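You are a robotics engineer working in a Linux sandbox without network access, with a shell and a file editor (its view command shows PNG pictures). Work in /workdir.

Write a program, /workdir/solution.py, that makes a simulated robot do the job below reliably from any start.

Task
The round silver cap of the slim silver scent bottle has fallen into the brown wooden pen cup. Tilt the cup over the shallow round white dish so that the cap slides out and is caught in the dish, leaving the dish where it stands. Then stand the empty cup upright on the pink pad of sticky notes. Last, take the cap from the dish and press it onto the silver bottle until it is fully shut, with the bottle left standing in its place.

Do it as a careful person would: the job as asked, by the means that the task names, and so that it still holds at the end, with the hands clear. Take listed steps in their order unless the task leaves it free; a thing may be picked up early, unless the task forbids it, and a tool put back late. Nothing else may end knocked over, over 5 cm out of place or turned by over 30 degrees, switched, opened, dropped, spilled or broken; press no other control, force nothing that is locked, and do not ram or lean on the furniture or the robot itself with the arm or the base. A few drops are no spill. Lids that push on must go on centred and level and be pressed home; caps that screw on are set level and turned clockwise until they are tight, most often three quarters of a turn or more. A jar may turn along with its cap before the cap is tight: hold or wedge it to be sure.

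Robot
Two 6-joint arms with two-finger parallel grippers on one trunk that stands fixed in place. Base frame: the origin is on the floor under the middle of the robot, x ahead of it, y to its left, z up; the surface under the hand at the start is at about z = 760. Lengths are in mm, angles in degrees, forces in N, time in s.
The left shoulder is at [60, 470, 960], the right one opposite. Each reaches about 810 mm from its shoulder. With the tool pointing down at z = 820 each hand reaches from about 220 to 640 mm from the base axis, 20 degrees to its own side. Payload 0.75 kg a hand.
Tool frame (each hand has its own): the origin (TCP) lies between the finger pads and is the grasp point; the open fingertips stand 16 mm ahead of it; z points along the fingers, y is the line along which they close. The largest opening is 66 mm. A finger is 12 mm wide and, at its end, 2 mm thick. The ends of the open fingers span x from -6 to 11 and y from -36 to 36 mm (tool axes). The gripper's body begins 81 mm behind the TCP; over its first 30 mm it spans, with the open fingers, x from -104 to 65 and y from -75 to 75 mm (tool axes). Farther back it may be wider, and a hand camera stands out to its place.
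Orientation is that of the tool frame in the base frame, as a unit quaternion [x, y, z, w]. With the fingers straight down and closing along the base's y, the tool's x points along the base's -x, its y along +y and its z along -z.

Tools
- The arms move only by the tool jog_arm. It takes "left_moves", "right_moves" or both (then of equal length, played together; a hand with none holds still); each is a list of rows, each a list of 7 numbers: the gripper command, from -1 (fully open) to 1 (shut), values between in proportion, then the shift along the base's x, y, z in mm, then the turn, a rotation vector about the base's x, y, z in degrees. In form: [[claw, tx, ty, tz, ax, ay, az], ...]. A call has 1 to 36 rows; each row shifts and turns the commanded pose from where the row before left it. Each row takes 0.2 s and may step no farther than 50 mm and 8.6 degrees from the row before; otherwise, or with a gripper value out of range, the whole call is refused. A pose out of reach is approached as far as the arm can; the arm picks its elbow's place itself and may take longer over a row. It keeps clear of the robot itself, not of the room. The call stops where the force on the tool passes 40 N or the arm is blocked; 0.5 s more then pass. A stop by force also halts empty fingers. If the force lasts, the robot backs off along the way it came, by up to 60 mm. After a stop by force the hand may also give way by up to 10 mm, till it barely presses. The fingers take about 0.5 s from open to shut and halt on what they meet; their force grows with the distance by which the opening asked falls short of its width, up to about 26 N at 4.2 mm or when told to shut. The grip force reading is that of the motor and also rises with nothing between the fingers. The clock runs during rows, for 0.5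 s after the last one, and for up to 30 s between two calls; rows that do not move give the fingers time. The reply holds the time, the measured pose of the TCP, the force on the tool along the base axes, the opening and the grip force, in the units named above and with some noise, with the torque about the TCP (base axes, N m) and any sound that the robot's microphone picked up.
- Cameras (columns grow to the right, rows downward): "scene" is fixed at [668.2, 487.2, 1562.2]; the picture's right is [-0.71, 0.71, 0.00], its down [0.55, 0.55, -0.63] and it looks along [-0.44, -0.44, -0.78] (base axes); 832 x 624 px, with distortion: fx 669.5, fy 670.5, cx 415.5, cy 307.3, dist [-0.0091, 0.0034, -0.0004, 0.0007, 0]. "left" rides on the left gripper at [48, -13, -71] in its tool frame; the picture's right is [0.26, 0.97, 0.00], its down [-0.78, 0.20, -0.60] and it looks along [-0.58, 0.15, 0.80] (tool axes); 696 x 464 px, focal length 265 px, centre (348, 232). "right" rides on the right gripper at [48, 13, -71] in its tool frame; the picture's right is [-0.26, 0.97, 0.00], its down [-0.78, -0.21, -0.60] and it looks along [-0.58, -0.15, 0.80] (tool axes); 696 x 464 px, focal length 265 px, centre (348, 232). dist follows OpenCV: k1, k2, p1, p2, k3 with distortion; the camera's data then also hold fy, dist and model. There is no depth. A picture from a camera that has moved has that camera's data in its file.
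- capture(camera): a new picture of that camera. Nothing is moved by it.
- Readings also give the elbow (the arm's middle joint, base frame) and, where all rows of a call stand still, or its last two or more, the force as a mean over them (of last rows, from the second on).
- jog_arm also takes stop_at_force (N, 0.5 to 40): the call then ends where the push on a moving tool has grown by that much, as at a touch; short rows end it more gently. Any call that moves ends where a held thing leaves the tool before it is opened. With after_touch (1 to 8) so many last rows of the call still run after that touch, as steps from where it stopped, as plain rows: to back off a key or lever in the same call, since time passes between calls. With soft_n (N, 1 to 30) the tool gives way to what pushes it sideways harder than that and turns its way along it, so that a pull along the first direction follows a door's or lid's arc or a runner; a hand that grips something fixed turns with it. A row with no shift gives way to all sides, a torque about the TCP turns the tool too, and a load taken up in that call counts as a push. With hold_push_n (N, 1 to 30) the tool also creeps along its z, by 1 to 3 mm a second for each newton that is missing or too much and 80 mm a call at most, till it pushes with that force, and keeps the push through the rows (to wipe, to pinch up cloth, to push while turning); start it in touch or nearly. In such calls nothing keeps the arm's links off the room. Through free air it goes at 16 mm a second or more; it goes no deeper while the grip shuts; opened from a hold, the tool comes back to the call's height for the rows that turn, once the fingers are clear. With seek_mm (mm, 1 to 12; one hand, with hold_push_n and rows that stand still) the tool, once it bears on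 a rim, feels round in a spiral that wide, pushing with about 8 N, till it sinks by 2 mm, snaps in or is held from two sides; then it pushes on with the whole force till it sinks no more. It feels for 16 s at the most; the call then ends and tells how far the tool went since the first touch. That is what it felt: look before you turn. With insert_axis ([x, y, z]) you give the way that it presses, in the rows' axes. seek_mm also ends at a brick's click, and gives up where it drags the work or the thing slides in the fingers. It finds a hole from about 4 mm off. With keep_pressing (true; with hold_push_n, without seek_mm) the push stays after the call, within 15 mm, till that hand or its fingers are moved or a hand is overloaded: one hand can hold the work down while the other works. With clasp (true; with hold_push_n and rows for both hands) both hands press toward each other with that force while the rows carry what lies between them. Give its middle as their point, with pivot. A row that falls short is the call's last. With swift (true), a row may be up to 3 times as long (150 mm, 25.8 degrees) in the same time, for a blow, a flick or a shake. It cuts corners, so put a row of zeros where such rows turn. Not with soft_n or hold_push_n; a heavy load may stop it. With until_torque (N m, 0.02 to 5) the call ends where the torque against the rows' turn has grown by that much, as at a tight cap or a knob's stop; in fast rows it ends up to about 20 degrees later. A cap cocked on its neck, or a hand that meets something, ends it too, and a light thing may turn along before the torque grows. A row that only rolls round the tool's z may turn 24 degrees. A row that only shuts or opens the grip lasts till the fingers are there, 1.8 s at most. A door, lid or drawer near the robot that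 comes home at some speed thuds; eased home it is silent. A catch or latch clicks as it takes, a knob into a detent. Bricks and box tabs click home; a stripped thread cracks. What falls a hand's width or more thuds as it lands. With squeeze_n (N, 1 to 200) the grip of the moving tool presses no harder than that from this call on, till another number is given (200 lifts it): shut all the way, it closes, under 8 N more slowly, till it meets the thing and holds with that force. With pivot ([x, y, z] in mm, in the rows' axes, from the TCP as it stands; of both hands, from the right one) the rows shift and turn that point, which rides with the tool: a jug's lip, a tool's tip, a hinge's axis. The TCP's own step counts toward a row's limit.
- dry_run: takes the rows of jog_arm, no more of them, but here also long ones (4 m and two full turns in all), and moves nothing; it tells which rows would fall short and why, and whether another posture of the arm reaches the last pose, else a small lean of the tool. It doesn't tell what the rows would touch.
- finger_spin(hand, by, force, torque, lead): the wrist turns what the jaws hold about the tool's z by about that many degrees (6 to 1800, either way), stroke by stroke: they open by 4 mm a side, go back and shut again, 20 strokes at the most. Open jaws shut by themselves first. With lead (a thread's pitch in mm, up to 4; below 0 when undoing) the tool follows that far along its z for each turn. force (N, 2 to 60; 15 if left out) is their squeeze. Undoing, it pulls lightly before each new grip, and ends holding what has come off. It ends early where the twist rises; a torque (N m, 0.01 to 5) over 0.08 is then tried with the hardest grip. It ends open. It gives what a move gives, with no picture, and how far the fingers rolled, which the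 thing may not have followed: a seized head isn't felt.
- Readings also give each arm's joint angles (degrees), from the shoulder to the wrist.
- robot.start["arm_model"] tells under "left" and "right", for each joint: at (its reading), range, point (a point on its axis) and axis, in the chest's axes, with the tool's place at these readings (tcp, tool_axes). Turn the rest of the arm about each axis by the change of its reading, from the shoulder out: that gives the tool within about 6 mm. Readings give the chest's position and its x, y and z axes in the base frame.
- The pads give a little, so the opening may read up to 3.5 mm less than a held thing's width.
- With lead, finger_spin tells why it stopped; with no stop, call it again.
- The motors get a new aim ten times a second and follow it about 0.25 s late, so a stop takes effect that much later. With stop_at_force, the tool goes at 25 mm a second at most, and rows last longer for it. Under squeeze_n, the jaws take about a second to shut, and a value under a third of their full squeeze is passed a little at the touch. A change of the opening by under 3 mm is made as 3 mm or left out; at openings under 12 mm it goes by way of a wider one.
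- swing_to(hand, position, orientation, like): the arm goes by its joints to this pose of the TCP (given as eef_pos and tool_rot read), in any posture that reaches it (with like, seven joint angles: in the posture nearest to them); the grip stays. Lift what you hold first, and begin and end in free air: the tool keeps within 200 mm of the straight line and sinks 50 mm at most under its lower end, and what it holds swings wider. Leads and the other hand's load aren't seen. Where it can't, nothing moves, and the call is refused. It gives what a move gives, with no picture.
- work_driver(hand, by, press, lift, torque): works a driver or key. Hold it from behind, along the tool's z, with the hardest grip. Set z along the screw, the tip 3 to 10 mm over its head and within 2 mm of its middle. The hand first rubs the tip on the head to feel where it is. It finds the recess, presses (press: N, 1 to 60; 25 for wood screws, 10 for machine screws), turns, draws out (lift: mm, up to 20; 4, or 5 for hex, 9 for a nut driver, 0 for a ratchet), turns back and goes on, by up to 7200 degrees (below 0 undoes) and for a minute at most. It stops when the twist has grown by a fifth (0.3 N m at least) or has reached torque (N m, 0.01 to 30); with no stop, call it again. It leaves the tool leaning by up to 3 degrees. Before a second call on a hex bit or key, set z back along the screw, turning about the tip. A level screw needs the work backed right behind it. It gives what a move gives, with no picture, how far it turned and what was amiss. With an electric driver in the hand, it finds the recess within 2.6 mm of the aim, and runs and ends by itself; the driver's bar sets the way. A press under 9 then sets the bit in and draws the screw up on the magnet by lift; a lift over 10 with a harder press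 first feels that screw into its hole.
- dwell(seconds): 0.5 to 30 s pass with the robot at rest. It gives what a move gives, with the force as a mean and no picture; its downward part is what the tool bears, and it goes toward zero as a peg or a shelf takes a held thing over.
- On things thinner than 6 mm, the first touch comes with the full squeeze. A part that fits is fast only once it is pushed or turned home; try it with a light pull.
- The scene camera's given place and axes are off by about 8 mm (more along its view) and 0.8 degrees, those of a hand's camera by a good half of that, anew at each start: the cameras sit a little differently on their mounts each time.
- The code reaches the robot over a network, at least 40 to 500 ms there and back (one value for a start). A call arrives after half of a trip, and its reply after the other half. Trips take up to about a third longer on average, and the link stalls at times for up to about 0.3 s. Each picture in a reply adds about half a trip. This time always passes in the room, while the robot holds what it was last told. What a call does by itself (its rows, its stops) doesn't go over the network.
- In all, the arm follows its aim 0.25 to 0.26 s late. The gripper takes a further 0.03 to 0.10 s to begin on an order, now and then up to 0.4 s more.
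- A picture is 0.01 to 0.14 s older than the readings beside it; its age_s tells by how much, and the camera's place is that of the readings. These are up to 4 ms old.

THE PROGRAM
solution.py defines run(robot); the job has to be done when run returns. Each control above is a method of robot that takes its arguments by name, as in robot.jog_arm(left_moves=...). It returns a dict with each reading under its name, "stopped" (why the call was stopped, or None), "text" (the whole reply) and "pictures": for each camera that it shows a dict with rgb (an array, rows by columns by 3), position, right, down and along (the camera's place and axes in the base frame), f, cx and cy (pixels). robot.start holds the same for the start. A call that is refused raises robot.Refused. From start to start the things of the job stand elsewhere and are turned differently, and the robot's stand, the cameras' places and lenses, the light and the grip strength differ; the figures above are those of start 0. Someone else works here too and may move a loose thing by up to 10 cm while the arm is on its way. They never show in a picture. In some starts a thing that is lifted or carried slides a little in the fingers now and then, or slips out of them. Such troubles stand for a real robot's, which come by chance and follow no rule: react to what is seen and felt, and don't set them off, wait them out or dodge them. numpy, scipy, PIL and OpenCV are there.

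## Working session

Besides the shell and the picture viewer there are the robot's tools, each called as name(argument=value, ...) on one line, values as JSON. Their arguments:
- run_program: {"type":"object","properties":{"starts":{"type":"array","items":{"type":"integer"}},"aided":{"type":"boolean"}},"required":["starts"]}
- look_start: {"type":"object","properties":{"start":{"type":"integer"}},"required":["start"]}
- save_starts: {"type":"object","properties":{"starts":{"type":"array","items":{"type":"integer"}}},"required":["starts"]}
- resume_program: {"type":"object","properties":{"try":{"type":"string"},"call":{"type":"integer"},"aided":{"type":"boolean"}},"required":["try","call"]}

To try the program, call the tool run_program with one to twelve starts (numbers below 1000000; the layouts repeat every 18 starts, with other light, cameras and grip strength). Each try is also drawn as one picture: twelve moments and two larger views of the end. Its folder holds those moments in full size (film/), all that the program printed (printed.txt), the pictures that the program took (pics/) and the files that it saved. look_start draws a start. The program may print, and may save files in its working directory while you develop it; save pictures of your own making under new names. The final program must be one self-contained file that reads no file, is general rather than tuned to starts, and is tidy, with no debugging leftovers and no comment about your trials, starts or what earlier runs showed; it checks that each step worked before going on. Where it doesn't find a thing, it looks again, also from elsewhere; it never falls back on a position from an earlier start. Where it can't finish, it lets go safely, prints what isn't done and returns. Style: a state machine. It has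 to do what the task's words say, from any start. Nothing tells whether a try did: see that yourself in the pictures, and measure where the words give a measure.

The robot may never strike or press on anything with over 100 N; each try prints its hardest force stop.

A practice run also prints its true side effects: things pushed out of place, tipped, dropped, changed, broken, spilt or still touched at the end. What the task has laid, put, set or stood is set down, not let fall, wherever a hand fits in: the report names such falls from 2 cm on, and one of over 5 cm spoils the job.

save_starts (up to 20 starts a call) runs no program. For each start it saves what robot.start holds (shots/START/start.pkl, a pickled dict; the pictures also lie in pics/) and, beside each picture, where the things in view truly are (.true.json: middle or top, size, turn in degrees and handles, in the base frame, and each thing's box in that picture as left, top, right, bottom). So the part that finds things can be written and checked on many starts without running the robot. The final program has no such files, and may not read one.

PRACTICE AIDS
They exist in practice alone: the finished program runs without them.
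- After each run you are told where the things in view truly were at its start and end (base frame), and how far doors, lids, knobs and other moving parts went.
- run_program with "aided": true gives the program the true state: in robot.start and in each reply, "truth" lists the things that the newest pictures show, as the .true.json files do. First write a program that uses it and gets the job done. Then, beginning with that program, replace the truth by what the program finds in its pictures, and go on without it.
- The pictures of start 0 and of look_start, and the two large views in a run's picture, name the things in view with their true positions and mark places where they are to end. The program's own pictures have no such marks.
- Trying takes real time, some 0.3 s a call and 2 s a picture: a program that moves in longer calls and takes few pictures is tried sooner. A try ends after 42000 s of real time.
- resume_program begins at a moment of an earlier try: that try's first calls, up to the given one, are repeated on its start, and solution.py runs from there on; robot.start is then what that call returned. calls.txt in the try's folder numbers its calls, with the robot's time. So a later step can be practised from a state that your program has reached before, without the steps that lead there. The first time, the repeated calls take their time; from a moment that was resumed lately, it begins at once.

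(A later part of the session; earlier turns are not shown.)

```bash
cd /workdir; cat src/f_plans.py
```

```text
# ---------------------------------------------------------------- plans

POURING_TILTS = (50, 70, 90, 100, 110, 120, 130, 138, 146, 153)
CAP_HOLDS = {0: 4, 12: 1, 25: 0, 37: 1, 47: 3, 55: 6}
TURNING_HOLDS = list(itertools.product((0, 25, -25, 40, 52, -45, -60), (0, 180)))
CAP_RESTS = [aim(heading, 0)[:, 2] for heading in range(0, 360, 15)] + [UP]
STANDING_LEANS, LYING_LEAN = (0, 5, 10, 15, 20), 84
HOOKING_LEAN, SLANT = 17.0, 0.4
BERTH = 10.0


class Move:
    """A straight approach that an arm can make: its postures, its first and last pose, and its merit."""

    def __init__(self, arm, path, spare, berth):
        self.arm, self.path, self.spare, self.berth = arm, path, spare, berth
        self.start, self.end = arm.forward(path[0]), arm.forward(path[-1])
        leeway = min(arm.leeway(posture) for posture in path)
        wrist = min(abs(posture[4]) for posture in path)
        stretch = max(0.0, *(66 - posture[2] for posture in path))
        twist = abs(path[-1][3]) + abs(path[-1][5])
        close_by = np.abs(path[0] - arm.joints).max() < 25
        self.merit = (min(spare, 8) + 0.6 * min(berth, 30) - 18 + 5 * close_by
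                      + 0.3 * min(leeway, 30) + 0.5 * min(wrist, 25) - 0.3 * stretch - 0.01 * twist)

    def lead_into(self, following):
        """Bends the wrist to the side that leaves the shorter way to the following move, if it can."""
        start = self.arm.posture(self.start, following.path[0], 6)
        path = self.arm.trace([self.arm.forward(posture) for posture in self.path[1:]], start, 6)
        if path:
            self.path = [start, *path]


def feasible(arm, room, frames, opening, load=None, touching=(), least=0.0):
    """The better way for an arm to run through the poses with room to spare, or None.
    Things that topple get a wider berth."""
    if not arm.postures(frames[-1], 8):
        return None
    moves, margins = [], None
    for start in arm.postures(frames[0], 6):
        path = arm.trace(frames[1:], start, 6)
        if path is not None and min(abs(posture[4]) for posture in [start, *path]) > arm.STRAIGHT_WRIST + 2:
            margins = margins or room.margins(arm, [start, *path], opening, load, touching)
            berth = min(margins.get(shape, 30) if shape not in touching else 30 for shape in (CUP, BOTTLE, CAPPED))
            if min(margins.values()) < least or berth < BERTH:
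                return None
            moves.append(Move(arm, [start, *path], min(margins.values()), berth))
    return best_of(moves)


def best_of(plans):
    return max((plan for plan in plans if plan), key=lambda plan: plan.merit, default=None)


def cup_approach(grasp, axis=UP):
    inward = unit(np.cross(grasp[:3, 1], axis))
    inward *= math.copysign(1, inward @ grasp[:3, 2])
    return [shifted(grasp, axis * rise - inward * back) for back, rise in ((92, 20), (55, 7), (25, 2), (0, 0))]


def cup_grasps(arm, room, cup):
    """Grasps from the side, as high up as the cup is slim enough, with the fingers on two of its corners."""
    for side, skew, (pitch, height) in itertools.product(range(6), (0, -5, 5), ((35, 40), (31, 41), (41, 38))):
        axes = aim(60 * side + skew, pitch)
        grasp = cup @ pose(UP * height - axes @ [3, 0, 4], axes)
        if grasp[2, 2] > -0.5:
            continue
        move = feasible(arm, room, cup_approach(grasp, cup[:3, 2]), 66, touching=[CUP])
        if move and arm.trace([shifted(grasp, UP * 20)], move.path[-1], 6):
            move.merit -= 0.5 * abs(skew) + 0.2 * abs(pitch - 35)
            yield move


def leaning(load, support, heading, lean):
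    """The tool's axes, of the given heading, at which the load leans away from the hand over a support."""
    axes = align(load.frame[:3, 2], support[:3, 2])
    axes = turn(support[:3, 2] * wrap(heading - heading_of(axes[:, 1]) + 90)) @ axes
    return turn(about_z(heading)[:, 1] * lean) @ axes


def stood(load, foot, heading, lean):
    """The tool's pose at which the held cup stands on a foot."""
    axes = leaning(load, foot, heading, lean)
    return pose(foot[:3, 3] + UP * 0.3 * lean - axes @ load.frame[:3, 3], axes)


def pad_top(pad):
    return shifted(pad, pad[:3, 2] * PAD.height)


def cup_stand(arm, room, load, foot, leans=STANDING_LEANS):
    """How to set the held cup down and draw the hand away, beginning where the camera sees the place past the cup.
    If the cup has turned so far that the hand would meet the table, it is set down with a lean and rights itself."""
    for lean in leans:
        moves = []
        for heading in arm.radial(foot[:3, 3]) + np.arange(-75, 76, 15):
            down = stood(load, foot, heading, lean)
            for cost, start in ((0, (-40, 80, 35)), (0, (-40, -80, 35)), (8, (-55, 0, 32))):
                frames = [shifted(down, about_z(heading) @ shift) for shift in (start, UP * 22, UP * (1 + lean / 20))]
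                move = feasible(arm, room, frames, 56, load, touching=[PAD], least=-1.0)
                away = move and arm.trace(cup_approach(down, (down @ load.frame)[:3, 2])[::-1], move.path[-1], 6)
                if away and room.clearance(arm, away) > -2 and min(abs(step[4]) for step in away) > arm.STRAIGHT_WRIST:
                    move.foot, move.heading, move.lean, move.merit = foot, heading, lean, move.merit - cost
                    moves.append(move)
        if moves:
            return best_of(moves)
    return None


def free_spots(room, near):
    """Places on the table where the cup can stand well clear of the other things, the nearest first."""
    spots = [np.r_[near[:2], TABLE], *block((340, 500), (-200, 280), (TABLE, TABLE), 40)]
    free = [spot for spot in spots
            if all(shape.distance(carry(into, spot + UP * 5)) > 55 for shape, into in room.things.items())]
    return [pose(spot) for spot in sorted(free, key=lambda spot: size(spot - near))]


def tipped(load, heading, pitch, side, tilt):
    """The tool's axes at which the held cup leans by tilt, rolled over to the given side.
    As long as its mouth is up, the cup is kept from leaning its weight back towards the palm."""
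    axis = load.frame[:3, 2]
    balanced = math.degrees(math.asin(-axis[2] * math.cos(math.radians(tilt))))
    lowest = min(max(pitch, balanced), 178 - tilt - math.degrees(math.asin(-axis[2])))
    down = math.radians(lowest)
    cosine = (math.cos(math.radians(tilt)) + axis[2] * math.sin(down)) / (math.hypot(*axis[:2]) * math.cos(down))
    return aim(heading, lowest, side * math.degrees(math.acos(np.clip(cosine, -1, 1))) - heading_of(-axis))


def cup_pour(arm, room, load, dish):
    """A roll of the cup through POURING_TILTS, with its lip low over the dish and aimed at its middle."""
    mouth = carry(load.frame, UP * CUP.height)
    moves = []
    radial = arm.radial(dish[:3, 3])
    for heading, pitch, side in itertools.product(radial + np.arange(-60, 61, 15), (0, 11, 22), (1, -1)):
        frames, heights = [], []
        for tilt in POURING_TILTS:
            axes = tipped(load, heading, pitch, side, tilt)
            axis = axes @ load.frame[:3, 2]
            lip = axes @ mouth + unit(axis * axis[2] - UP) * 25
            height = np.interp(tilt, [50, 90, 110], [150, 65, 42])
            frame = pose(dish[:3, 3] - unit(axis * [1, 1, 0]) * 28 + UP * height - lip, axes)
            points = carry(frame, np.vstack([arm.body, load.points]))
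            for _ in range(3):
                rise = max(0.0, 12 - min(room.gaps(points, [BOTTLE]).values()))
                frame, points, height = shifted(frame, UP * rise), points + UP * rise, height + rise
            frames.append(frame)
            heights.append(height)
        move = feasible(arm, room, frames, 56, load, least=-1.0)
        if move:
            move.merit -= 0.3 * heights[-5] + heights[-2]
            moves.append(move)
    return best_of(moves)


def overlook(arm, room, place, earlier=(), rolls=(0, -130, 130)):
    """A pose from which the hand's camera looks steeply down on a place, past the fingers,
    and if possible not along one of the earlier lines of sight."""
    moves = []
    for swing, pitch, roll, distance in itertools.product((0, -25, 25), (85, 72, 58, 45), rolls, (70, 110)):
        axes = aim(arm.radial(place) + swing, pitch, roll)
        move = feasible(arm, room, [pose(place + UP * 20 - axes @ [-15, 0, distance], axes)], 66, least=15)
        if move and move.berth > 25:
            move.sight = axes @ [-63, -13 * arm.sign, 71 + distance]
            move.merit -= (0.4 * abs(angle_between(move.sight, -UP) - 32) + 0.2 * distance + 0.03 * abs(roll)
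                           + sum(max(0.0, 30 - angle_between(move.sight, sight)) for sight in earlier))
            moves.append(move)
    return best_of(moves)


def lookout(arm, room, place):
    """A pose, higher than any of the things, from which the hand's camera sees the table round a place."""
    radial = arm.radial(place)
    frames = (pose(place + about_z(radial) @ [-back, 0, 200], aim(radial, 80)) for back in (170, 220, 270))
    return next(filter(None, (feasible(arm, room, [frame], 66, least=5) for frame in frames)), None)


def cap_hold(heading, pitch, roll, depth=8.0):
    """The tool's pose in the frame of the cap that it holds."""
    axes = aim(heading, pitch, roll)
    return pose(UP * 24 - axes @ [3, 0, depth], axes)


def cap_approach(grasp):
    return [shifted(grasp, -grasp[:3, 2] * back) for back in (60, 35, 18, 8, 0)]


def cap_grasps(arm, room, cap, pitch, roll, least=-0.5):
    """Grasps from which the upright cap would be held at this pitch and roll of the tool."""
    for heading in range(0, 360, 10):
        if (cap @ cap_hold(heading, pitch, roll))[2, 2] > -0.55:
            continue
        for opening, depth, cost in ((42, 8, 0), (35, 8, 2), (35, 11, 5)):
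            grasp = cap @ cap_hold(heading, pitch, roll, depth)
            move = feasible(arm, room, cap_approach(grasp), opening, least=least)
            if move:
                move.opening = opening
                move.merit -= cost + 12 * abs(grasp[2, 1])
                yield move
                break


def on_bottle(load, bottle, heading, height, lean=0.0):
    """The tool's pose, of the given heading, at which the held cap's foot is at a height over the bottle's neck
    and the cap leans away from the hand. A leaning cap comes down aslant, so that its rim hooks over the neck."""
    axes = leaning(load, bottle, heading, lean)
    ahead, left, _ = about_z(heading).T
    foot = carry(bottle, UP * (NECK + height)) + (ahead + 0.25 * left) * SLANT * height * lean / HOOKING_LEAN
    return pose(foot - axes @ load.frame[:3, 3], axes)


def cap_descent(arm, load, bottle, heading):
    """Poses from beside the bottle, where the camera sees it past the cap, to over its nozzle."""
    over = on_bottle(load, bottle, heading, 24, HOOKING_LEAN)
    beside = pose(carry(bottle, UP * 110) - over[:3, :3] @ [15, 42 * arm.sign, 85], over[:3, :3])
    nearer = shifted(over, (beside - over)[:3, 3] * [0.45, 0.45, 0])
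    return [beside, nearer, over]


def cap_hooking(load, bottle, heading):
    """Poses from the leaning cap over the neck to the level cap on it."""
    return [on_bottle(load, bottle, heading, -8, lean) for lean in (HOOKING_LEAN, 8, 0)]


def cap_fitting(arm, room, load, bottle):
    """How to hook the held cap over the bottle's neck, level it and draw the hand away."""
    if load.frame[0, 2] > -0.35 or load.frame[2, 2] > 0.25:
        return None
    moves = []
    for heading in arm.radial(bottle[:3, 3]) + np.arange(0, 360, 12):
        frames = cap_descent(arm, load, bottle, heading) + cap_hooking(load, bottle, heading)
        move = feasible(arm, room, frames, 40, touching=[BOTTLE], least=3)
        away = move and arm.trace(cap_approach(move.end)[::-1], move.path[-1], 4)
        if away and room.clearance(arm, away, touching=[BOTTLE]) > 0:
            move.heading = heading
            moves.append(move)
    return best_of(moves)


def cap_holds(arm, room, bottle):
    """The pitches at which an arm could hold the cap and put it on the bottle, with their merits."""
    fittings = {pitch: cap_fitting(arm, room, Load(CAP, inverse(cap_hold(0, pitch, 0))), bottle) for pitch in CAP_HOLDS}
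    return {pitch: fitting.merit - CAP_HOLDS[pitch] for pitch, fitting in fittings.items() if fitting}


def cap_plan(arm, room, cap, holds):
    """The best grasp of the cap in one of the holds."""
    plans = []
    for pitch, merit in holds.items():
        grasp = best_of(cap_grasps(arm, room, cap, pitch, 0))
        if grasp:
            grasp.merit += merit
            plans.append(grasp)
    return best_of(plans)


def in_dish(axes, dish):
    return resting(pose(dish[:3, 3] - axes @ CAP.middle, axes), dish)


def laid(load, dish, axes, axis):
    """The tool's pose, turned as little from axes as need be, at which the held cap
    points along an axis and touches the middle of the dish."""
    axes = align(axes @ load.frame[:3, 2], axis) @ axes
    return in_dish(axes @ load.frame[:3, :3], dish) @ inverse(load.frame)


def handiness(arms, room, dish, bottle):
    """For each of CAP_RESTS, how well a cap that rests so in the middle of the dish
    can be got to the bottle, if need be by way of other rests. A rest near a handy one is a step on the way."""
    caps = [in_dish(align(UP, axis), dish) for axis in CAP_RESTS]
    holds = {arm: cap_holds(arm, room, bottle) for arm in arms}
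    plans = [best_of(cap_plan(arm, room, cap, holds[arm]) for arm in arms) for cap in caps]
    merits = np.array([plan.merit if plan else -150.0 for plan in plans])
    links = [np.array([any(cap_grasps(arm, room, cap, *hold, 0.5)) for cap in caps])
             for arm in arms for hold in TURNING_HOLDS]
    for link in links * 3:
        merits[link] = np.maximum(merits[link], merits.max(where=link, initial=-150) - 50)
    apart = np.array([[angle_between(one, other) for one in CAP_RESTS[:-1]] for other in CAP_RESTS[:-1]])
    lying = np.maximum(merits[:-1], (merits[:-1] - 70 - 0.5 * apart).max(1))
    return np.r_[(np.roll(lying, 1) + 2 * lying + np.roll(lying, -1)) / 4, merits[-1] - 8]


def laying_ways(load, rest):
    """The tool's axes from which the held cap comes to rest along a given axis, each with its cost."""
    if rest[2] > 0.5:
        yield from ((about_z(heading) @ align(load.frame[:3, 2], UP), 0) for heading in range(0, 360, 15))
        return
    for dip, roll in itertools.product((0, 15, 30, -15, -30), (0, 20, -20)):
        axis = aim(heading_of(rest), dip)[:, 2]
        axes = align(load.frame[:3, 2], axis)
        steepest = align(np.cross(axis, axes[:, 2]), np.cross(axis, -UP)) @ axes
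        yield turn(axis * roll) @ steepest, 0.3 * abs(dip) + 0.25 * abs(roll)


def cap_laying(arm, room, load, dish, handy):
    """How to put the held cap down in the dish so that it rests as handily as it can."""
    best = None
    for rest in np.argsort(-handy):
        for axes, cost in laying_ways(load, CAP_RESTS[rest]):
            if best and best.merit > handy[rest] - cost + 25:
                continue
            down = in_dish(axes @ load.frame[:3, :3], dish) @ inverse(load.frame)
            move = feasible(arm, room, [shifted(down, UP * rise) for rise in (45, 20, 1)], 36, least=-0.5)
            if move and arm.trace(cap_approach(down)[::-1], move.path[-1], 4):
                move.rest, move.axis = rest, axes @ load.frame[:3, 2]
                move.merit += handy[rest] - cost
                best = best_of([best, move])
    return best


def cap_turning(arm, room, cap, dish, handy):
    """The best grasp of a cap that lies awkwardly, from which it can be put down better."""
    plans = []
    for hold in TURNING_HOLDS:
        grasps = (best_of(cap_grasps(arm, room, cap, *hold, least)) for least in (-0.5, -3, -6))
        grasp = next(filter(None, grasps), None)
        laying = grasp and cap_laying(arm, room, Load(CAP, inverse(grasp.end) @ cap), dish, handy)
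        if laying:
            grasp.merit += laying.merit + 8 * min(0.0, grasp.spare)
            plans.append(grasp)
    return best_of(plans)


def watch_post(arm, room, bottle, across):
    """A pose from which the free hand's camera sees the bottle, looking across the given heading."""
    moves = []
    for swing, pitch, distance in itertools.product(range(-45, 46, 15), (40, 48, 56), (165, 195, 235)):
        axes = aim(arm.radial(bottle[:3, 3]) + swing, pitch)
        sight = axes @ unit(np.array([-0.5, -0.15 * arm.sign, 0.85]))
        frame = pose(carry(bottle, UP * NECK) - sight * distance - axes @ [48, 13 * arm.sign, -71], axes)
        apart = abs(wrap(heading_of(sight) - across))
        move = 50 < apart < 135 and feasible(arm, room, [frame], 66, least=5)
        if move:
            move.merit -= 0.2 * distance + 0.2 * abs(apart - 95) + 0.5 * pitch
            moves.append(move)
    return best_of(moves)


def over_cap(bottle, axes, height):
    """The tool's pose at which the shut fingertips are at a height over the middle of the cap on the bottle."""
    return pose(carry(bottle, UP * (CAPPED.height + height)) - axes @ [4.5, 0, 16], axes)


def cap_press(arm, room, bottle):
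    """How to come down on the cap with the shut fingertips, as steeply as the arm can."""
    moves = []
    for pitch in (86, 78, 70, 62, 54):
        axes = aim(arm.radial(bottle[:3, 3]), pitch)
        frames = [over_cap(bottle, axes, height) for height in (40, 20, 0, -30)]
        move = feasible(arm, room, frames, 0, touching=[CAPPED], least=3)
        if move:
            move.merit += 0.3 * pitch
            moves.append(move)
    return best_of(moves)
```

```bash
cd /workdir; sed -n 1,310p src/j_job.py
```

```text
# ---------------------------------------------------------------- the job

PARKED = np.array([0.0, -35.0, 120.0, 0.0, 80.0, 0.0])
POURED = "tilting the cap out of the cup into the dish"
STOOD = "standing the cup on the pad"
SHUT = "pressing the cap home on the bottle"


class Job:
    """The state machine. Each state is a method that checks its own result and gives the next state.
    A state that raises Setback is followed by recover, which goes on from what is not yet done.
    failures counts each arm's setbacks since something was last picked up."""
    MOST_SETBACKS, MOST_VISITS = 14, 12
    AIM_SHIFTS = ((0, 0), (1.3, 0), (-1.3, 0), (0, 0), (0.5, 1.2), (0.5, -1.2), (2.8, 0), (-2.8, 0))

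    def __init__(self, robot):
        self.rig = Rig(robot)
        self.layout = Layout(self.rig)
        self.arm = self.rig.arms[0]
        self.done, self.cap_is_out = set(), False
        self.plan = self.gauge = self.cap = self.cup_home = self.first_view = self.handy = None
        self.aim_shifts = itertools.cycle(self.AIM_SHIFTS)
        self.sights, self.rests_tried = [], np.zeros(len(CAP_RESTS))
        self.visits, self.failures, self.firm_presses = collections.Counter(), collections.Counter(), 0

    def run(self):
        state = self.begin
        while state:
            name = state.__name__
            self.visits[name] += 1
            note("state", name)
            try:
                if self.visits[name] > (self.MOST_SETBACKS if name in ("recover", "survey") else self.MOST_VISITS):
                    print(f"Giving up: {name} has been tried too often.")
                    break
                state = state()
            except Setback as setback:
                print(f"Setback in {name}: {setback}.")
                self.failures[self.arm] += 1
                state = self.recover
        self.let_go()
        for step in (POURED, STOOD, SHUT):
            print("Done:" if step in self.done else "Not done:", step)

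    # -- moving about

    def room(self):
        return self.layout.room_for(self.arm)

    def travel(self, arm, goal):
        steepest = 180 if self.cap_is_out or self.failures[self.arm] > 4 else 75
        path = route(arm, self.layout.room_for(arm), arm.joints, goal, max(arm.opening, 20), arm.load, steepest)
        if path is None:
            raise Setback(f"the {arm.name} arm has no free way")
        arm.run(path)

    def park(self, arm):
        if np.abs(arm.joints - PARKED).max() > 7:
            self.travel(arm, PARKED)

    def set_off(self, plan, otherwise="there is no way to do it"):
        """Takes up a plan and goes to where it begins, with the other arm out of the way."""
        if not plan:
            raise Setback(otherwise)
        note("plan", plan)
        self.plan, self.arm = plan, plan.arm
        self.park(self.rig.other(plan.arm))
        self.travel(plan.arm, plan.path[0])

    def either_arm(self, planner, room=None):
        """The better of the two arms' plans. The arm that is out already is favoured, unless it keeps failing."""
        def merit(plan):
            return plan.merit + 4 * (plan.arm is self.arm) - 25 * max(0, self.failures[plan.arm] - 1)

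        plans = [planner(arm, room or self.layout.room()) for arm in self.rig.arms]
        return max(filter(None, plans), key=merit, default=None)

    def anything_moved(self):
        return bool(self.layout.recheck(self.layout.scene()))

    def pick_up(self, shape, held, lift):
        arm = self.arm
        arm.grip(0)
        if not 1.2 * shape.radius < arm.opening < 2.4 * shape.radius:
            raise Setback(f"the fingers missed the {NAMES[shape]}")
        arm.load = Load(shape, held)
        self.failures.clear()
        self.layout.places.pop(shape, None)
        arm.move(shifted(arm.tool, UP * lift), 8)
        follow_load(arm, arm.look())

    def set_down(self, support, place, target, opening):
        """Lowers the load until it touches, and lets go of it.
        target gives the tool's pose for a place of the support."""
        arm, best = self.arm, 0.0
        for rise, doubt in ((22, 17), (10, 10), (-4, 3)):
            view = arm.look()
            follow_load(arm, view)
            if support:
                view.hide(carry(arm.tool, arm.load.points), 4)
                seen = track(view, support, place, doubt, 2)
                note(NAMES[support], seen)
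                telling = seen.share > 0.5 or seen.share > 0.15 and seen.fit > best + 0.2
                if seen.fit > GOOD_FIT[support] - 0.12 * (support is DISH) and telling:
                    place, best = seen.frame, seen.fit
                elif not best and seen.share > 0.3:
                    raise Setback(f"the {NAMES[support]} is not where it was")
            if rise > 0:
                arm.move(shifted(target(place), UP * rise), 5, within=2)
            else:
                arm.lower(shifted(target(place), UP * rise))
        note("down", arm.held[:3, 3] - place[:3, 3], arm.reading("force"))
        thing, arm.load = arm.held, None
        arm.grip(opening)
        return thing, place

    # -- looking round

    def begin(self):
        for arm in self.rig.arms:
            arm.calibrate()
            arm.run(blend(arm.joints, PARKED, 4))
        return self.survey

    def survey(self):
        layout = self.layout
        view = layout.scene()
        self.first_view, self.handy = self.first_view or view, None
        layout.recheck(view)
        wanted = [CUP, DISH, PAD, CAPPED if CAPPED in layout.places else BOTTLE]
        missing = [shape for shape in wanted if shape not in layout.places
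                   and not (self.arm.load and self.arm.load.shape is shape) and not layout.find(view, shape)]
        for y in (-80, 140, 360) if not self.arm.load else ():
            look = missing and self.either_arm(lambda arm, room: lookout(arm, room, np.array([470.0, y, TABLE])))
            if look:
                self.set_off(look)
                view = self.arm.look()
                missing = [shape for shape in missing if not layout.find(view, shape)]
        return self.next_step()

    def next_step(self):
        """The state that is due. A cup that has swung its mouth round to the palm,
        or keeps causing setbacks, is first put down and taken anew."""
        load, places = self.arm.load, self.layout.places
        if CUP in places and PAD in places:
            if places[CUP][2, 2] < 0.9 or size((places[CUP] - places[PAD])[:2, 3]) > 25:
                self.done.discard(STOOD)
        if load and load.shape is CUP:
            if self.failures[self.arm] > 3:
                return self.lower_load
            if load.frame[0, 2] > -0.45 or self.failures[self.arm] == 3:
                return self.put_cup_down
            return self.reach_pad if self.cap_is_out else self.reach_dish
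        if load:
            return self.reach_bottle if STOOD in self.done else self.lay_cap
        if not self.cap_is_out or STOOD not in self.done:
            return self.reach_cup
        if SHUT in self.done:
            return self.finish
        return self.reach_top if CAPPED in places else self.find_cap

    # -- the cup

    def cup_plan(self, cup):
        """The best grasp of the cup. An arm that can both pour and stand it is preferred;
        else the arms share the work."""
        layout = self.layout
        rest = layout.room(without=CUP)

        def planner(arm, room):
            grasp = best_of(cup_grasps(arm, room, cup))
            if not grasp:
                return None
            load = Load(CUP, inverse(grasp.end) @ cup)
            steps = [(cup_pour, layout[DISH]), (cup_stand, pad_top(layout[PAD]))][self.cap_is_out:]
            moves = [step(arm, rest, load, place) for step, place in steps]
            grasp.leads_on = bool(moves[0])
            if grasp.leads_on:
                grasp.lead_into(moves[0])
            for (step, place), move, cost in zip(steps, moves, (1000, 100)):
                farther = shifted(place, unit((place[:3, 3] - arm.shoulder) * [1, 1, 0]) * 25)
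                grasp.merit += move.merit - 25 * (not step(arm, rest, load, farther)) if move else -cost
            return grasp

        return self.either_arm(planner, Room({**layout.places, CUP: cup}, rest.back))

    def reach_cup(self):
        self.set_off(self.cup_plan(self.layout[CUP]), "no arm can take the cup")
        self.arm.grip(66)
        return self.reach_cup if self.anything_moved() else self.take_cup

    def take_cup(self):
        arm, cup = self.arm, self.layout[CUP]
        held = inverse(self.plan.end) @ cup
        for step, doubt in ((1, 19), (2, 4), (3, 3), (3, 2)):
            seen = track(arm.look(), CUP, cup, doubt, 2.5)
            note("cup", seen, difference(cup, seen.frame))
            if seen.fit < GOOD_FIT[CUP]:
                del self.layout.places[CUP]
                raise Setback("the cup is not where it was")
            cup = seen.frame
            self.layout.measured(CUP, cup)
            arm.move(cup_approach(cup @ inverse(held), cup[:3, 2])[step], 8, within=2)
        self.cup_home = cup[:3, 3]
        self.done.discard(STOOD)
        self.pick_up(CUP, held, 20)
        lean = turn_vector(align(arm.held[:3, 2], UP))
        if size(lean) > 60:
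            arm.move(shifted(turned(arm.tool, turn(lean - 50 * unit(lean)), arm.tool[:3, 3]), UP * 30), 8)
        return self.next_step()

    def reach_dish(self):
        plan = cup_pour(self.arm, self.room(), self.arm.load, self.layout[DISH])
        if not plan:
            return self.put_cup_down
        return self.pour if self.bring_cup(plan) else self.next_step()

    def pour(self):
        arm, path = self.arm, self.plan.path
        for tilt, posture in zip(POURING_TILTS[1:], path[1:]):
            arm.run(blend(arm.joints, posture, 2 if tilt <= 90 else 0.35))
            if tilt == 90:
                arm.settle(arm.forward(posture), 3)
            note("tilt", tilt)
        back = [raised(arm, posture, 25) for posture in path[::-1]]
        arm.run([step for a, b in zip([arm.joints, *back], back) for step in blend(a, b)])
        follow_load(arm, arm.look())
        return self.check_dish

    def check_dish(self):
        layout = self.layout
        plan = cup_stand(self.arm, self.room(), self.arm.load, pad_top(layout[PAD]))
        for posture in [plan.path[0], PARKED] if plan else [PARKED]:
            self.travel(self.arm, posture)
            view = layout.scene()
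            if view.agreement(DISH, layout[DISH])[1] > 0.9:
                break
        layout.recheck(view)
        if self.dish_glitters(view):
            self.done.add(POURED)
        self.cap_is_out = POURED in self.done or self.visits["pour"] >= 3
        return self.next_step()

    def dish_glitters(self, view):
        dish = track(view, DISH, self.layout[DISH], 5, 0.7).frame
        glitter = glitter_spot(view, dish, dish[:3, 3], 36)[1]
        note("glitter", glitter)
        return glitter > CAP_GLITTER

    def reach_pad(self):
        plan = cup_stand(self.arm, self.room(), self.arm.load, pad_top(self.layout[PAD]))
        if not plan:
            return self.put_cup_down
        return self.stand_cup if self.bring_cup(plan) else self.next_step()

    def bring_cup(self, plan):
        """Goes to where a plan for the held cup begins. Gives whether the plan still holds there."""
        arm, load = self.arm, self.arm.load
        self.set_off(plan)
        follow_load(arm, arm.look())
        return not arm.load.differs(load) and not self.anything_moved()

    def stand_cup(self):
        arm, plan, layout = self.arm, self.plan, self.layout
        cup, pad = self.set_down(PAD, layout[PAD],
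                                 lambda pad: stood(arm.load, pad_top(pad), plan.heading, plan.lean), 66)
        arm.move(cup_approach(arm.tool, cup[:3, 2])[0], 8)
        view = arm.look()
        cup = track(view, CUP, pose(cup[:3, 3], align(cup[:3, 2], pad[:3, 2]) @ cup[:3, :3]), 9, 3)
        if cup.fit < GOOD_FIT[CUP]:
            raise Setback("the cup is not seen on the pad")
        view.hide(carry(cup.frame, CUP.hull), 3)
        under = shifted(pad, UP * (cup.frame - pad_top(pad))[2, 3])
        seen = track(view, PAD, under, 10, 2)
        if seen.fit > GOOD_FIT[PAD] and seen.share > 0.15:
            under = seen.frame
        place = carry(inverse(pad_top(under)), cup.frame[:3, 3])
        note("stood", cup, seen, place, angle_between(cup.frame[:3, 2], pad[:3, 2]))
        layout.places[CUP] = pose(carry(pad_top(layout[PAD]), place * [1, 1, 0]), standing(cup.frame)[:3, :3])
        if np.abs(place[:2]).max() < 14 and angle_between(cup.frame[:3, 2], pad[:3, 2]) < 8:
            self.done.add(STOOD)
        return self.next_step()

    def put_cup_down(self):
        """Sets the cup on a free spot, if possible on one from which an arm can take it on.
        A cup that has turned too far in the fingers to be stood is laid on its side."""
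        arm, plans = self.arm, []
        for leans, spot in itertools.product((STANDING_LEANS, [LYING_LEAN]), free_spots(self.room(), self.cup_home)):
            if plans and (plans[-1].leads_on or plans[0].lean not in leans):
                break
            plan = cup_stand(arm, self.room(), arm.load, spot, leans)
            onward = plan and self.cup_plan(settled(plan.end @ arm.load.frame))
            if onward:
                plan.leads_on, plan.taker, plan.merit = onward.leads_on, onward.arm, plan.merit + onward.merit
                plans.append(plan)
        plan = best_of(plans)
        if not plan:
            raise Setback("there is no room to put the cup down")
        if not self.bring_cup(plan):
            return self.put_cup_down
        cup, _ = self.set_down(None, plan.foot, lambda foot: stood(arm.load, foot, plan.heading, plan.lean), 66)
        arm.move(cup_approach(arm.tool, cup[:3, 2])[0], 8)
        self.layout.places[CUP] = settled(cup)
        self.failures.clear()
        if plan.taker is not arm:
            self.failures[arm] = 5
            self.layout.correct(-self.layout.error / 2)
        return self.recover if plan.lean == LYING_LEAN else self.next_step()
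```

```bash
cd /workdir; sed -n 310,610p src/j_job.py; cat src/i_gauge.py src/h_table.py
```

```text
        return self.recover if plan.lean == LYING_LEAN else self.next_step()

    # -- the cap

    def look_for_cap(self, place, most):
        """Looks down on a place, and again from other sides if the cap is not seen well.
        Gives whether the cap lies there, and notes how."""
        layout, best, cap = self.layout, 1.0, None
        for _ in range(most):
            look = self.either_arm(lambda arm, room: overlook(arm, room, np.r_[place[:2], TABLE], self.sights))
            if not look:
                break
            self.set_off(look)
            self.sights.append(look.sight)
            view, dish = self.arm.look(), layout[DISH]
            if size(place[:2] - dish[:2, 3]) < 10:
                dish = self.measure_dish(view)
                place = dish[:3, 3]
            spot, glitter = glitter_spot(view, dish, place, 42)
            seen = glitter > CAP_GLITTER - 0.1 and search_cap(view, dish, spot)
            note("cap", glitter, seen, seen and seen.merit)
            if seen and seen.merit > best:
                best, cap = seen.merit, inverse(dish) @ seen.frame
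                if seen.merit > 1.3 and seen.share > 0.98:
                    break
        if cap is None:
            return False
        level = pose(layout[DISH][:3, 3])
        self.cap, self.sights = resting(level @ cap, level), []
        return True

    def measure_dish(self, view):
        seen = track(view, DISH, self.layout[DISH], 15, 2)
        note("dish", seen)
        if seen.fit < GOOD_FIT[DISH] - 0.12:
            raise Setback("the dish is not where it was")
        dish = pose(seen.frame[:3, 3], align(UP, seen.frame[:3, 2]))
        self.layout.measured(DISH, dish)
        return dish

    def find_cap(self):
        if self.look_for_cap(self.layout[DISH][:3, 3], 3):
            self.done.add(POURED)
            return self.reach_cap
        return self.search_table

    def search_table(self):
        self.park(self.arm)
        view = self.layout.scene()
        if self.dish_glitters(view):
            raise Setback("the cap is not made out in the dish")
        if any(self.look_for_cap(place, 2) for place in self.layout.strays(view, self.first_view)):
            return self.reach_cap
        if POURED in self.done:
            raise Setback("the cap is nowhere to be seen")
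        self.cap_is_out = False
        return self.next_step()

    def reach_cap(self):
        """Goes for a grasp that leads on to the bottle, or else for one from which the cap can be laid better."""
        cap, dish, bottle = self.cap, self.layout[DISH], self.layout[BOTTLE]
        plan = self.either_arm(lambda arm, room: cap_plan(arm, room, cap, cap_holds(arm, room, bottle)))
        if not plan:
            handy = self.handy_rests()
            plan = self.either_arm(lambda arm, room: cap_turning(arm, room, cap, dish, handy))
        self.set_off(plan, "no hand can take the cap as it lies")
        self.arm.grip(plan.opening)
        return self.take_cap

    def take_cap(self):
        arm, cap = self.arm, self.cap
        held = inverse(self.plan.end) @ cap
        for step, doubt in ((1, 10), (2, 3), (3, 2), (4, 2)):
            view = arm.look()
            seen = track(view, CAP, cap, doubt, 3, kind=GlitteringSighting)
            note("cap", seen, seen.merit)
            if step == 1:
                seen = self.second_opinion(view, seen)
                if angle_between(seen.frame[:3, 2], cap[:3, 2]) > 22 and seen.merit > 1.1:
                    turning = align(cap[:3, 2], seen.frame[:3, 2])
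                    self.cap = resting(turned(cap, turning, carry(cap, CAP.middle)), self.layout[DISH])
                    return self.reach_cap
            if seen.merit < 0.8:
                raise Setback("the cap is not where it was")
            cap = pose(seen.frame[:3, 3], align(cap[:3, 2], seen.frame[:3, 2]) @ cap[:3, :3])
            arm.move(cap_approach(cap @ inverse(held))[step], 6, within=1.5 if step > 1 else 3)
        self.pick_up(CAP, held, 35)
        return self.next_step() if POURED in self.done else self.lay_cap

    def second_opinion(self, view, seen):
        """Searches afresh, from this second side, which way the cap points."""
        expected = carry(self.cap, CAP.middle)
        spot = view.at_height(view.pixels(carry(seen.frame, CAP.middle)), expected[2])
        other = search_cap(view, shifted(self.layout[DISH], spot - expected), spot)
        note("other", other, other and other.merit)
        return other if other and other.merit > seen.merit + 0.12 else seen

    def handy_rests(self):
        """The merits of the ways in which the cap can rest; those that were tried already count for less."""
        layout = self.layout
        if self.handy is None and BOTTLE in layout.places:
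            self.handy = handiness(self.rig.arms, layout.room(), layout[DISH], layout[BOTTLE])
        return (0 if self.handy is None else self.handy) - 20 * self.rests_tried

    def lay_cap(self):
        arm, dish = self.arm, self.layout[DISH]
        plan = cap_laying(arm, self.layout.room(), arm.load, dish, self.handy_rests())
        if not plan:
            return self.lower_load
        self.set_off(plan)
        self.rests_tried += [axis @ CAP_RESTS[plan.rest] > 0.9 for axis in CAP_RESTS]
        self.set_down(DISH, dish, lambda dish: laid(arm.load, dish, plan.end[:3, :3], plan.axis), 36)
        arm.move(cap_approach(arm.tool)[0], 8)
        return self.next_step()

    # -- the bottle

    def reach_bottle(self):
        arm, load, bottle = self.arm, self.arm.load, self.layout[BOTTLE]
        plan = cap_fitting(arm, self.layout.room(), load, bottle)
        if not plan:
            return self.lay_cap
        self.set_off(plan)
        self.gauge = Gauge(arm, bottle, plan.heading)
        if not self.gauge.measure(19):
            arm.move(shifted(cap_descent(arm, arm.load, bottle, plan.heading)[1], UP * 15), 8)
            if not self.gauge.measure(19):
                raise Setback("the bottle is not where it was")
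        return self.reach_bottle if arm.load.differs(load) else self.post_watcher

    def post_watcher(self):
        arm, watcher, bottle = self.arm, self.rig.other(self.arm), self.layout[BOTTLE]
        room = self.layout.room([ball for posture in self.plan.path[::2] for ball in arm.balls(posture)])
        post = watch_post(watcher, room, bottle, self.plan.heading + 8 * arm.sign)
        note("plan", post)
        if post:
            with contextlib.suppress(Setback):
                self.travel(watcher, post.path[0])
                watcher.grip(66)
                self.gauge.post(watcher)
        return self.bring_cap_over

    def bring_cap_over(self):
        arm, gauge = self.arm, self.gauge
        arm.move(cap_descent(arm, arm.load, gauge.bottle, gauge.heading)[1], 8, within=4)
        return self.hook_cap if gauge.measure(5) and gauge.within_reach() else self.reach_bottle

    def hook_cap(self):
        """Comes down in small steps, and stops before a rim that lands on the neck bears on it."""
        arm, gauge = self.arm, self.gauge
        shift = about_z(gauge.heading) @ [*next(self.aim_shifts), 0]
        for height in (28, 18):
            arm.move(shifted(gauge.target(height), shift), 6)
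        looks, behind, gain = [13, 8], 0.0, 0.0
        for _ in range(40):
            if looks and gauge.foot[2] < looks[0]:
                looks = [height for height in looks if height < gauge.foot[2]]
                gauge.measure(2)
            height = gauge.foot[2]
            if height < -5.5 or behind > (4.5 if gain < 0.5 else 6.5):
                break
            here, below = (gauge.target(each)[:3, 3] + shift for each in (height, height - 1.5))
            note("trail", about_z(-gauge.heading)[:2] @ (arm.tool[:3, 3] - here), height, behind)
            arm.creep(below - here + (0.4 if height > 3 else 0.2) * (here - arm.tool[:3, 3]))
            gain = height - gauge.foot[2]
            behind = max(0.0, 0.9 * behind + (1.5 - gain) * np.interp(height, [2.5, 4, 8, 10], [1, 0.45, 0.45, 0]))
        follow_load(arm, arm.look())
        note("hooked", gauge.foot, shift)
        return self.level_cap if gauge.foot[2] < -4 else self.lift_cap_off

    def lift_cap_off(self):
        arm, gauge = self.arm, self.gauge
        arm.move(shifted(arm.tool, arm.held[:3, 2] * 22), 5)
        gauge.measure(3)
        return self.hook_cap if gauge.watcher and gauge.within_reach() else self.reach_bottle

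    def level_cap(self):
        """Turns the hooked cap upright about the neck inside it, and lets it drop on."""
        arm, hooked, pivot = self.arm, self.arm.tool, carry(self.arm.held, UP * 3)
        lean = turn_vector(align(arm.held[:3, 2], self.gauge.bottle[:3, 2]))
        for share in (0.25, 0.5, 0.75, 1.0):
            arm.move(shifted(turned(hooked, turn(share * lean), pivot), -UP * 3 * share), 4, within=2.5)
            note("level", self.gauge.foot)
        if self.gauge.foot[2] > -5.5:
            return self.lift_cap_off
        arm.load = None
        self.layout.places[CAPPED] = self.layout.places.pop(BOTTLE)
        arm.grip(45)
        arm.move(cap_approach(arm.tool)[0], 8)
        self.park(self.rig.other(arm))
        return self.reach_top

    def reach_top(self):
        self.set_off(self.either_arm(lambda arm, room: cap_press(arm, room, self.layout[CAPPED])),
                     "no hand can press on the cap")
        self.arm.grip(0)
        return self.press_cap

    def press_cap(self):
        """Presses with the fingertips until the cap is heard to snap, and keeps them from pushing sideways."""
        arm, bottle, axes = self.arm, self.layout[CAPPED], self.plan.end[:3, :3]
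        for height, doubt in ((22, 17), (12, 4), (6, 2)):
            view = arm.look()
            seen = track(view, CAPPED, bottle, doubt, 2, pivot=UP * CAPPED.height)
            note("capped", seen, view.agreement(CAP, seen.frame @ pose(UP * SEAT)), cap_cover(view, seen.frame @ pose(UP * SEAT)))
            if seen.fit < GOOD_FIT[CAPPED]:
                raise Setback("the cap is not seen on the bottle")
            bottle, cap = seen.frame, seen.frame @ pose(UP * SEAT)
            if view.agreement(CAP, cap)[0] + cap_cover(view, cap) < 0.5:
                self.layout.places[BOTTLE] = self.layout.places.pop(CAPPED)
                raise Setback("the cap is not on the bottle")
            arm.move(over_cap(bottle, axes, height), 5, within=2)
        touch = over_cap(bottle, axes, 0)[:3, 3]
        for _ in range(50):
            arm.creep((touch - arm.tool[:3, 3]) * [0.5, 0.5, 0] - UP * 2)
            note("push", arm.tool[:3, 3] - touch, arm.reading("force"))
            force = arm.reading("force")
            if force[2] > 33 or size(force) > 37 or self.rig.heard("snap") or arm.tool[2, 3] < touch[2] - 12:
                break
        self.firm_presses += force[2] > 28 and arm.tool[2, 3] < touch[2] + 5
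        for _ in range(30):
            arm.creep((touch - arm.tool[:3, 3]) * [0.5, 0.5, 0] + UP * 4)
            note("lift", arm.tool[:3, 3] - touch, arm.reading("force"))
            if arm.tool[2, 3] > touch[2] + 4:
                break
        arm.move(over_cap(bottle, axes, 40), 8)
        if not self.rig.heard("snap") and self.firm_presses < 2:
            return self.press_cap
        self.done.add(SHUT)
        return self.finish

    def finish(self):
        for arm in self.rig.arms:
            self.park(arm)
        self.layout.recheck(self.layout.scene())
        state = self.next_step()
        return None if state == self.finish else state

    # -- when something goes wrong

    def back_off(self, arm):
        """Frees a hand from whatever it is at."""
        if arm.load and arm.opening < arm.load.shape.radius:
            arm.load = None
        if arm.tool[2, 3] > TABLE + 200:
            return
        if arm.load:
            away = arm.held[:3, 2] if arm.held[2, 2] > 0.8 else UP
            arm.move(shifted(arm.tool, away * 30), 8)
        else:
            arm.grip(min(66, arm.opening + 14))
            arm.move(shifted(arm.tool, UP * 10 - arm.tool[:3, 2] * 60), 8)

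    def recover(self):
        for arm in (self.arm, self.rig.other(self.arm)):
            with contextlib.suppress(Setback):
                self.back_off(arm)
        for arm in (self.rig.other(self.arm), self.arm):
            with contextlib.suppress(Setback):
                self.park(arm)
        return self.survey

    def lower_load(self):
        """Lowers the load until it touches, however it sits in the fingers, and opens the hand."""
        arm = self.arm
        if arm.load.shape is CAP:
            place = self.layout[DISH][:3, 3] + UP * 8
        else:
            place = free_spots(self.room(), self.cup_home)[0][:3, 3]
        self.set_off(overlook(arm, self.room(), place + UP * 40, rolls=[0]), "there is no room to put it down")
        points = carry(arm.tool, arm.load.points)
        down = shifted(arm.tool, place - np.r_[points[:, :2].mean(0), points[:, 2].min()])
        arm.move(shifted(down, UP * 30), 8)
        arm.lower(shifted(down, -UP * (5 if arm.load.shape is CAP else 15)))
        away = cap_approach(arm.tool) if arm.load.shape is CAP else cup_approach(arm.tool, arm.held[:3, 2])
        arm.load = None
        arm.grip(min(66, arm.opening + 14))
        arm.move(away[0], 8)
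        return self.recover

    def let_go(self):
        """Puts down whatever is still held, and takes both hands out of the way."""
        self.failures[self.arm] += 5
        for careful in (True, True, False, False):
            if self.arm.load:
                state = self.put_cup_down if self.arm.load.shape is CUP else self.lay_cap
                with contextlib.suppress(Setback):
                    (state if careful else self.lower_load)()
        self.recover()


def run(robot):
    Job(robot).run()
# ---------------------------------------------------------------- the cap over the bottle

class Gauge:
    """Keeps track of the bottle as the hand that holds the cap has to aim at it. That hand's camera
    measures well across its line of sight; the other hand's camera, once posted, supplies the depth."""
    LEAST_FIT = 0.42

    def __init__(self, holder, bottle, heading):
        self.holder, self.bottle, self.heading = holder, bottle, heading
        self.watcher = self.watched = None

    @property
    def foot(self):
        """Where the cap's foot is from the top of the bottle's neck."""
        return self.holder.held[:3, 3] - carry(self.bottle, UP * NECK)

    def target(self, height, lean=HOOKING_LEAN):
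        return on_bottle(self.holder.load, self.bottle, self.heading, height, lean)

    def within_reach(self):
        arm = self.holder
        return bool(arm.trace([self.target(28), *cap_hooking(arm.load, self.bottle, self.heading)], arm.joints, -4))

    def post(self, watcher):
        seen = track(watcher.look(), BOTTLE, standing(self.bottle), 19, 3.5)
        note("post", seen)
        if seen.fit > self.LEAST_FIT:
            self.watcher, self.watched = watcher, seen.frame

    def measure(self, doubt):
        """Measures the cap and the bottle in one picture, so that the camera's error drops out.
        Gives whether the bottle was seen."""
        view = self.holder.look()
        follow_load(self.holder, view)
        view.hide(carry(self.holder.held, CAP.hull), 2)
        seen = track(view, BOTTLE, self.bottle, doubt, 1 + doubt / 12, pivot=UP * NECK)
        if seen.fit < 0.6 and doubt < 12:
            wider = track(view, BOTTLE, self.bottle, 12, 2, pivot=UP * NECK)
            seen = wider if wider.merit > seen.merit + 0.08 else seen
        if seen.fit < self.LEAST_FIT or seen.share < 0.15:
            note("bottle", seen)
            return False
        self.bottle = seen.frame
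        note("bottle", seen, self.foot)
        if self.watcher:
            self.cross_check(unit((self.bottle[:3, 3] - view.eye) * [1, 1, 0]))
        return True

    def across(self):
        """The motion that takes what the holder sees to what the watcher sees."""
        rotation = align(self.bottle[:3, 2], self.watched[:3, 2])
        return pose(carry(self.watched, UP * NECK), rotation) @ pose(-carry(self.bottle, UP * NECK))

    def cross_check(self, depth):
        view = self.watcher.look()
        fingers = [carry(self.across() @ self.holder.tool, wedge) for wedge in Fingers(self.holder.opening).wedges]
        view.hide(min(fingers, key=lambda wedge: view.depths(wedge[0])), 2)
        cap = track(view, CAP, self.across() @ self.holder.held, 2.5, 2, pivot=np.zeros(3))
        view.hide(carry(cap.frame, CAP.hull), 2)
        bottle = track(view, BOTTLE, self.watched, 2, 1, pivot=UP * NECK)
        if cap.fit > 0.3 and bottle.fit > self.LEAST_FIT:
            self.watched = bottle.frame
            sideways = unit(np.cross(bottle.frame[:3, 3] - view.eye, UP))
            error = ((self.across() @ self.holder.held) - cap.frame)[:3, 3] @ sideways / (depth @ sideways)
            self.bottle = shifted(self.bottle, depth * np.clip(error, -4, 4))
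            note("cross", cap, bottle, error, self.foot)
# ---------------------------------------------------------------- what stands where

class Layout:
    """The places of the things that are not in a hand. The scene camera sees them all with much
    the same error, which is learnt whenever a hand camera measures one of them from close by."""
    CUP_LYING = [aim(heading, LYING_LEAN - 90, roll) for heading in range(0, 360, 15) for roll in (0, 30)]

    def __init__(self, rig):
        self.rig = rig
        self.places = {}
        self.error, self.farthest = np.zeros(3), 400.0

    def __getitem__(self, shape):
        if shape not in self.places:
            raise Setback(f"the {NAMES[shape]} has not been found")
        return self.places[shape]

    def room(self, balls=(), without=None):
        self.farthest = max([self.farthest, *(frame[0, 3] for frame in self.places.values())])
        return Room({shape: frame for shape, frame in self.places.items() if shape is not without},
                    self.farthest + 90, balls)

    def room_for(self, arm):
        other = self.rig.other(arm)
        return self.room(other.balls(other.joints))

    def correct(self, shift):
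        self.error += shift
        self.places = {each: shifted(place, shift) for each, place in self.places.items()}

    def measured(self, shape, frame):
        """Takes in a close measurement of a thing that has not moved."""
        self.correct((frame[:3, 3] - self.places[shape][:3, 3]) * [1, 1, 0])

    def scene(self):
        """A picture of the scene camera with the arms, and what they hold, masked out."""
        view = View(self.rig.picture("scene"))
        view.camera = shifted(view.camera, self.error)
        for arm in self.rig.arms:
            for part in arm.parts():
                view.hide(part, 8)
        return view

    def find(self, view, shape, near=None):
        """Looks for a thing and notes its place. Gives whether it was found beyond doubt."""
        sightings = search(view, shape, near)
        note("find", NAMES[shape], *sightings[:2])
        if sightings and sightings[0].merit > GOOD_FIT[shape]:
            self.places[shape] = standing(sightings[0].frame)
            return True
        if shape is CUP:
            sightings = search(view, CUP, near, 29.0, self.CUP_LYING)
            if sightings and sightings[0].merit > GOOD_FIT[CUP] - 0.1:
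                self.places[CUP] = sightings[0].frame
                return True
        return False

    def recheck(self, view):
        """Follows things that were moved, and gives them."""
        moved = []
        for shape, before in list(self.places.items()):
            if view.agreement(shape, before)[1] < 0.5:
                continue
            seen = track(view, shape, before, 5, 0.7)
            if seen.fit > GOOD_FIT[shape] - 0.1 and size(seen.frame[:2, 3] - before[:2, 3]) < 14:
                continue
            if self.find(view, shape, before[:3, 3]) and size(self.places[shape][:2, 3] - before[:2, 3]) > 10:
                moved.append(shape)
        note("moved", [NAMES[shape] for shape in moved])
        return moved

    def strays(self, view, before):
        """Places that glitter now and did not before, away from the known things; likeliest first."""
        for shape, frame in self.places.items():
            view.hide(carry(frame, shape.hull), 3)
        gain = cv2.GaussianBlur((view.glitter - before.glitter) * view.free * before.free, (0, 0), 5)
        places = []
        while len(places) < 3:
            _, height, _, spot = cv2.minMaxLoc(gain)
            if height < 0.35:
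                break
            cv2.circle(gain, spot, 30, 0.0, -1)
            place = view.at_height(np.array(spot), TABLE + 13)
            if on_work_area(place):
                places.append(place)
                note("stray", place, height)
        return places
```

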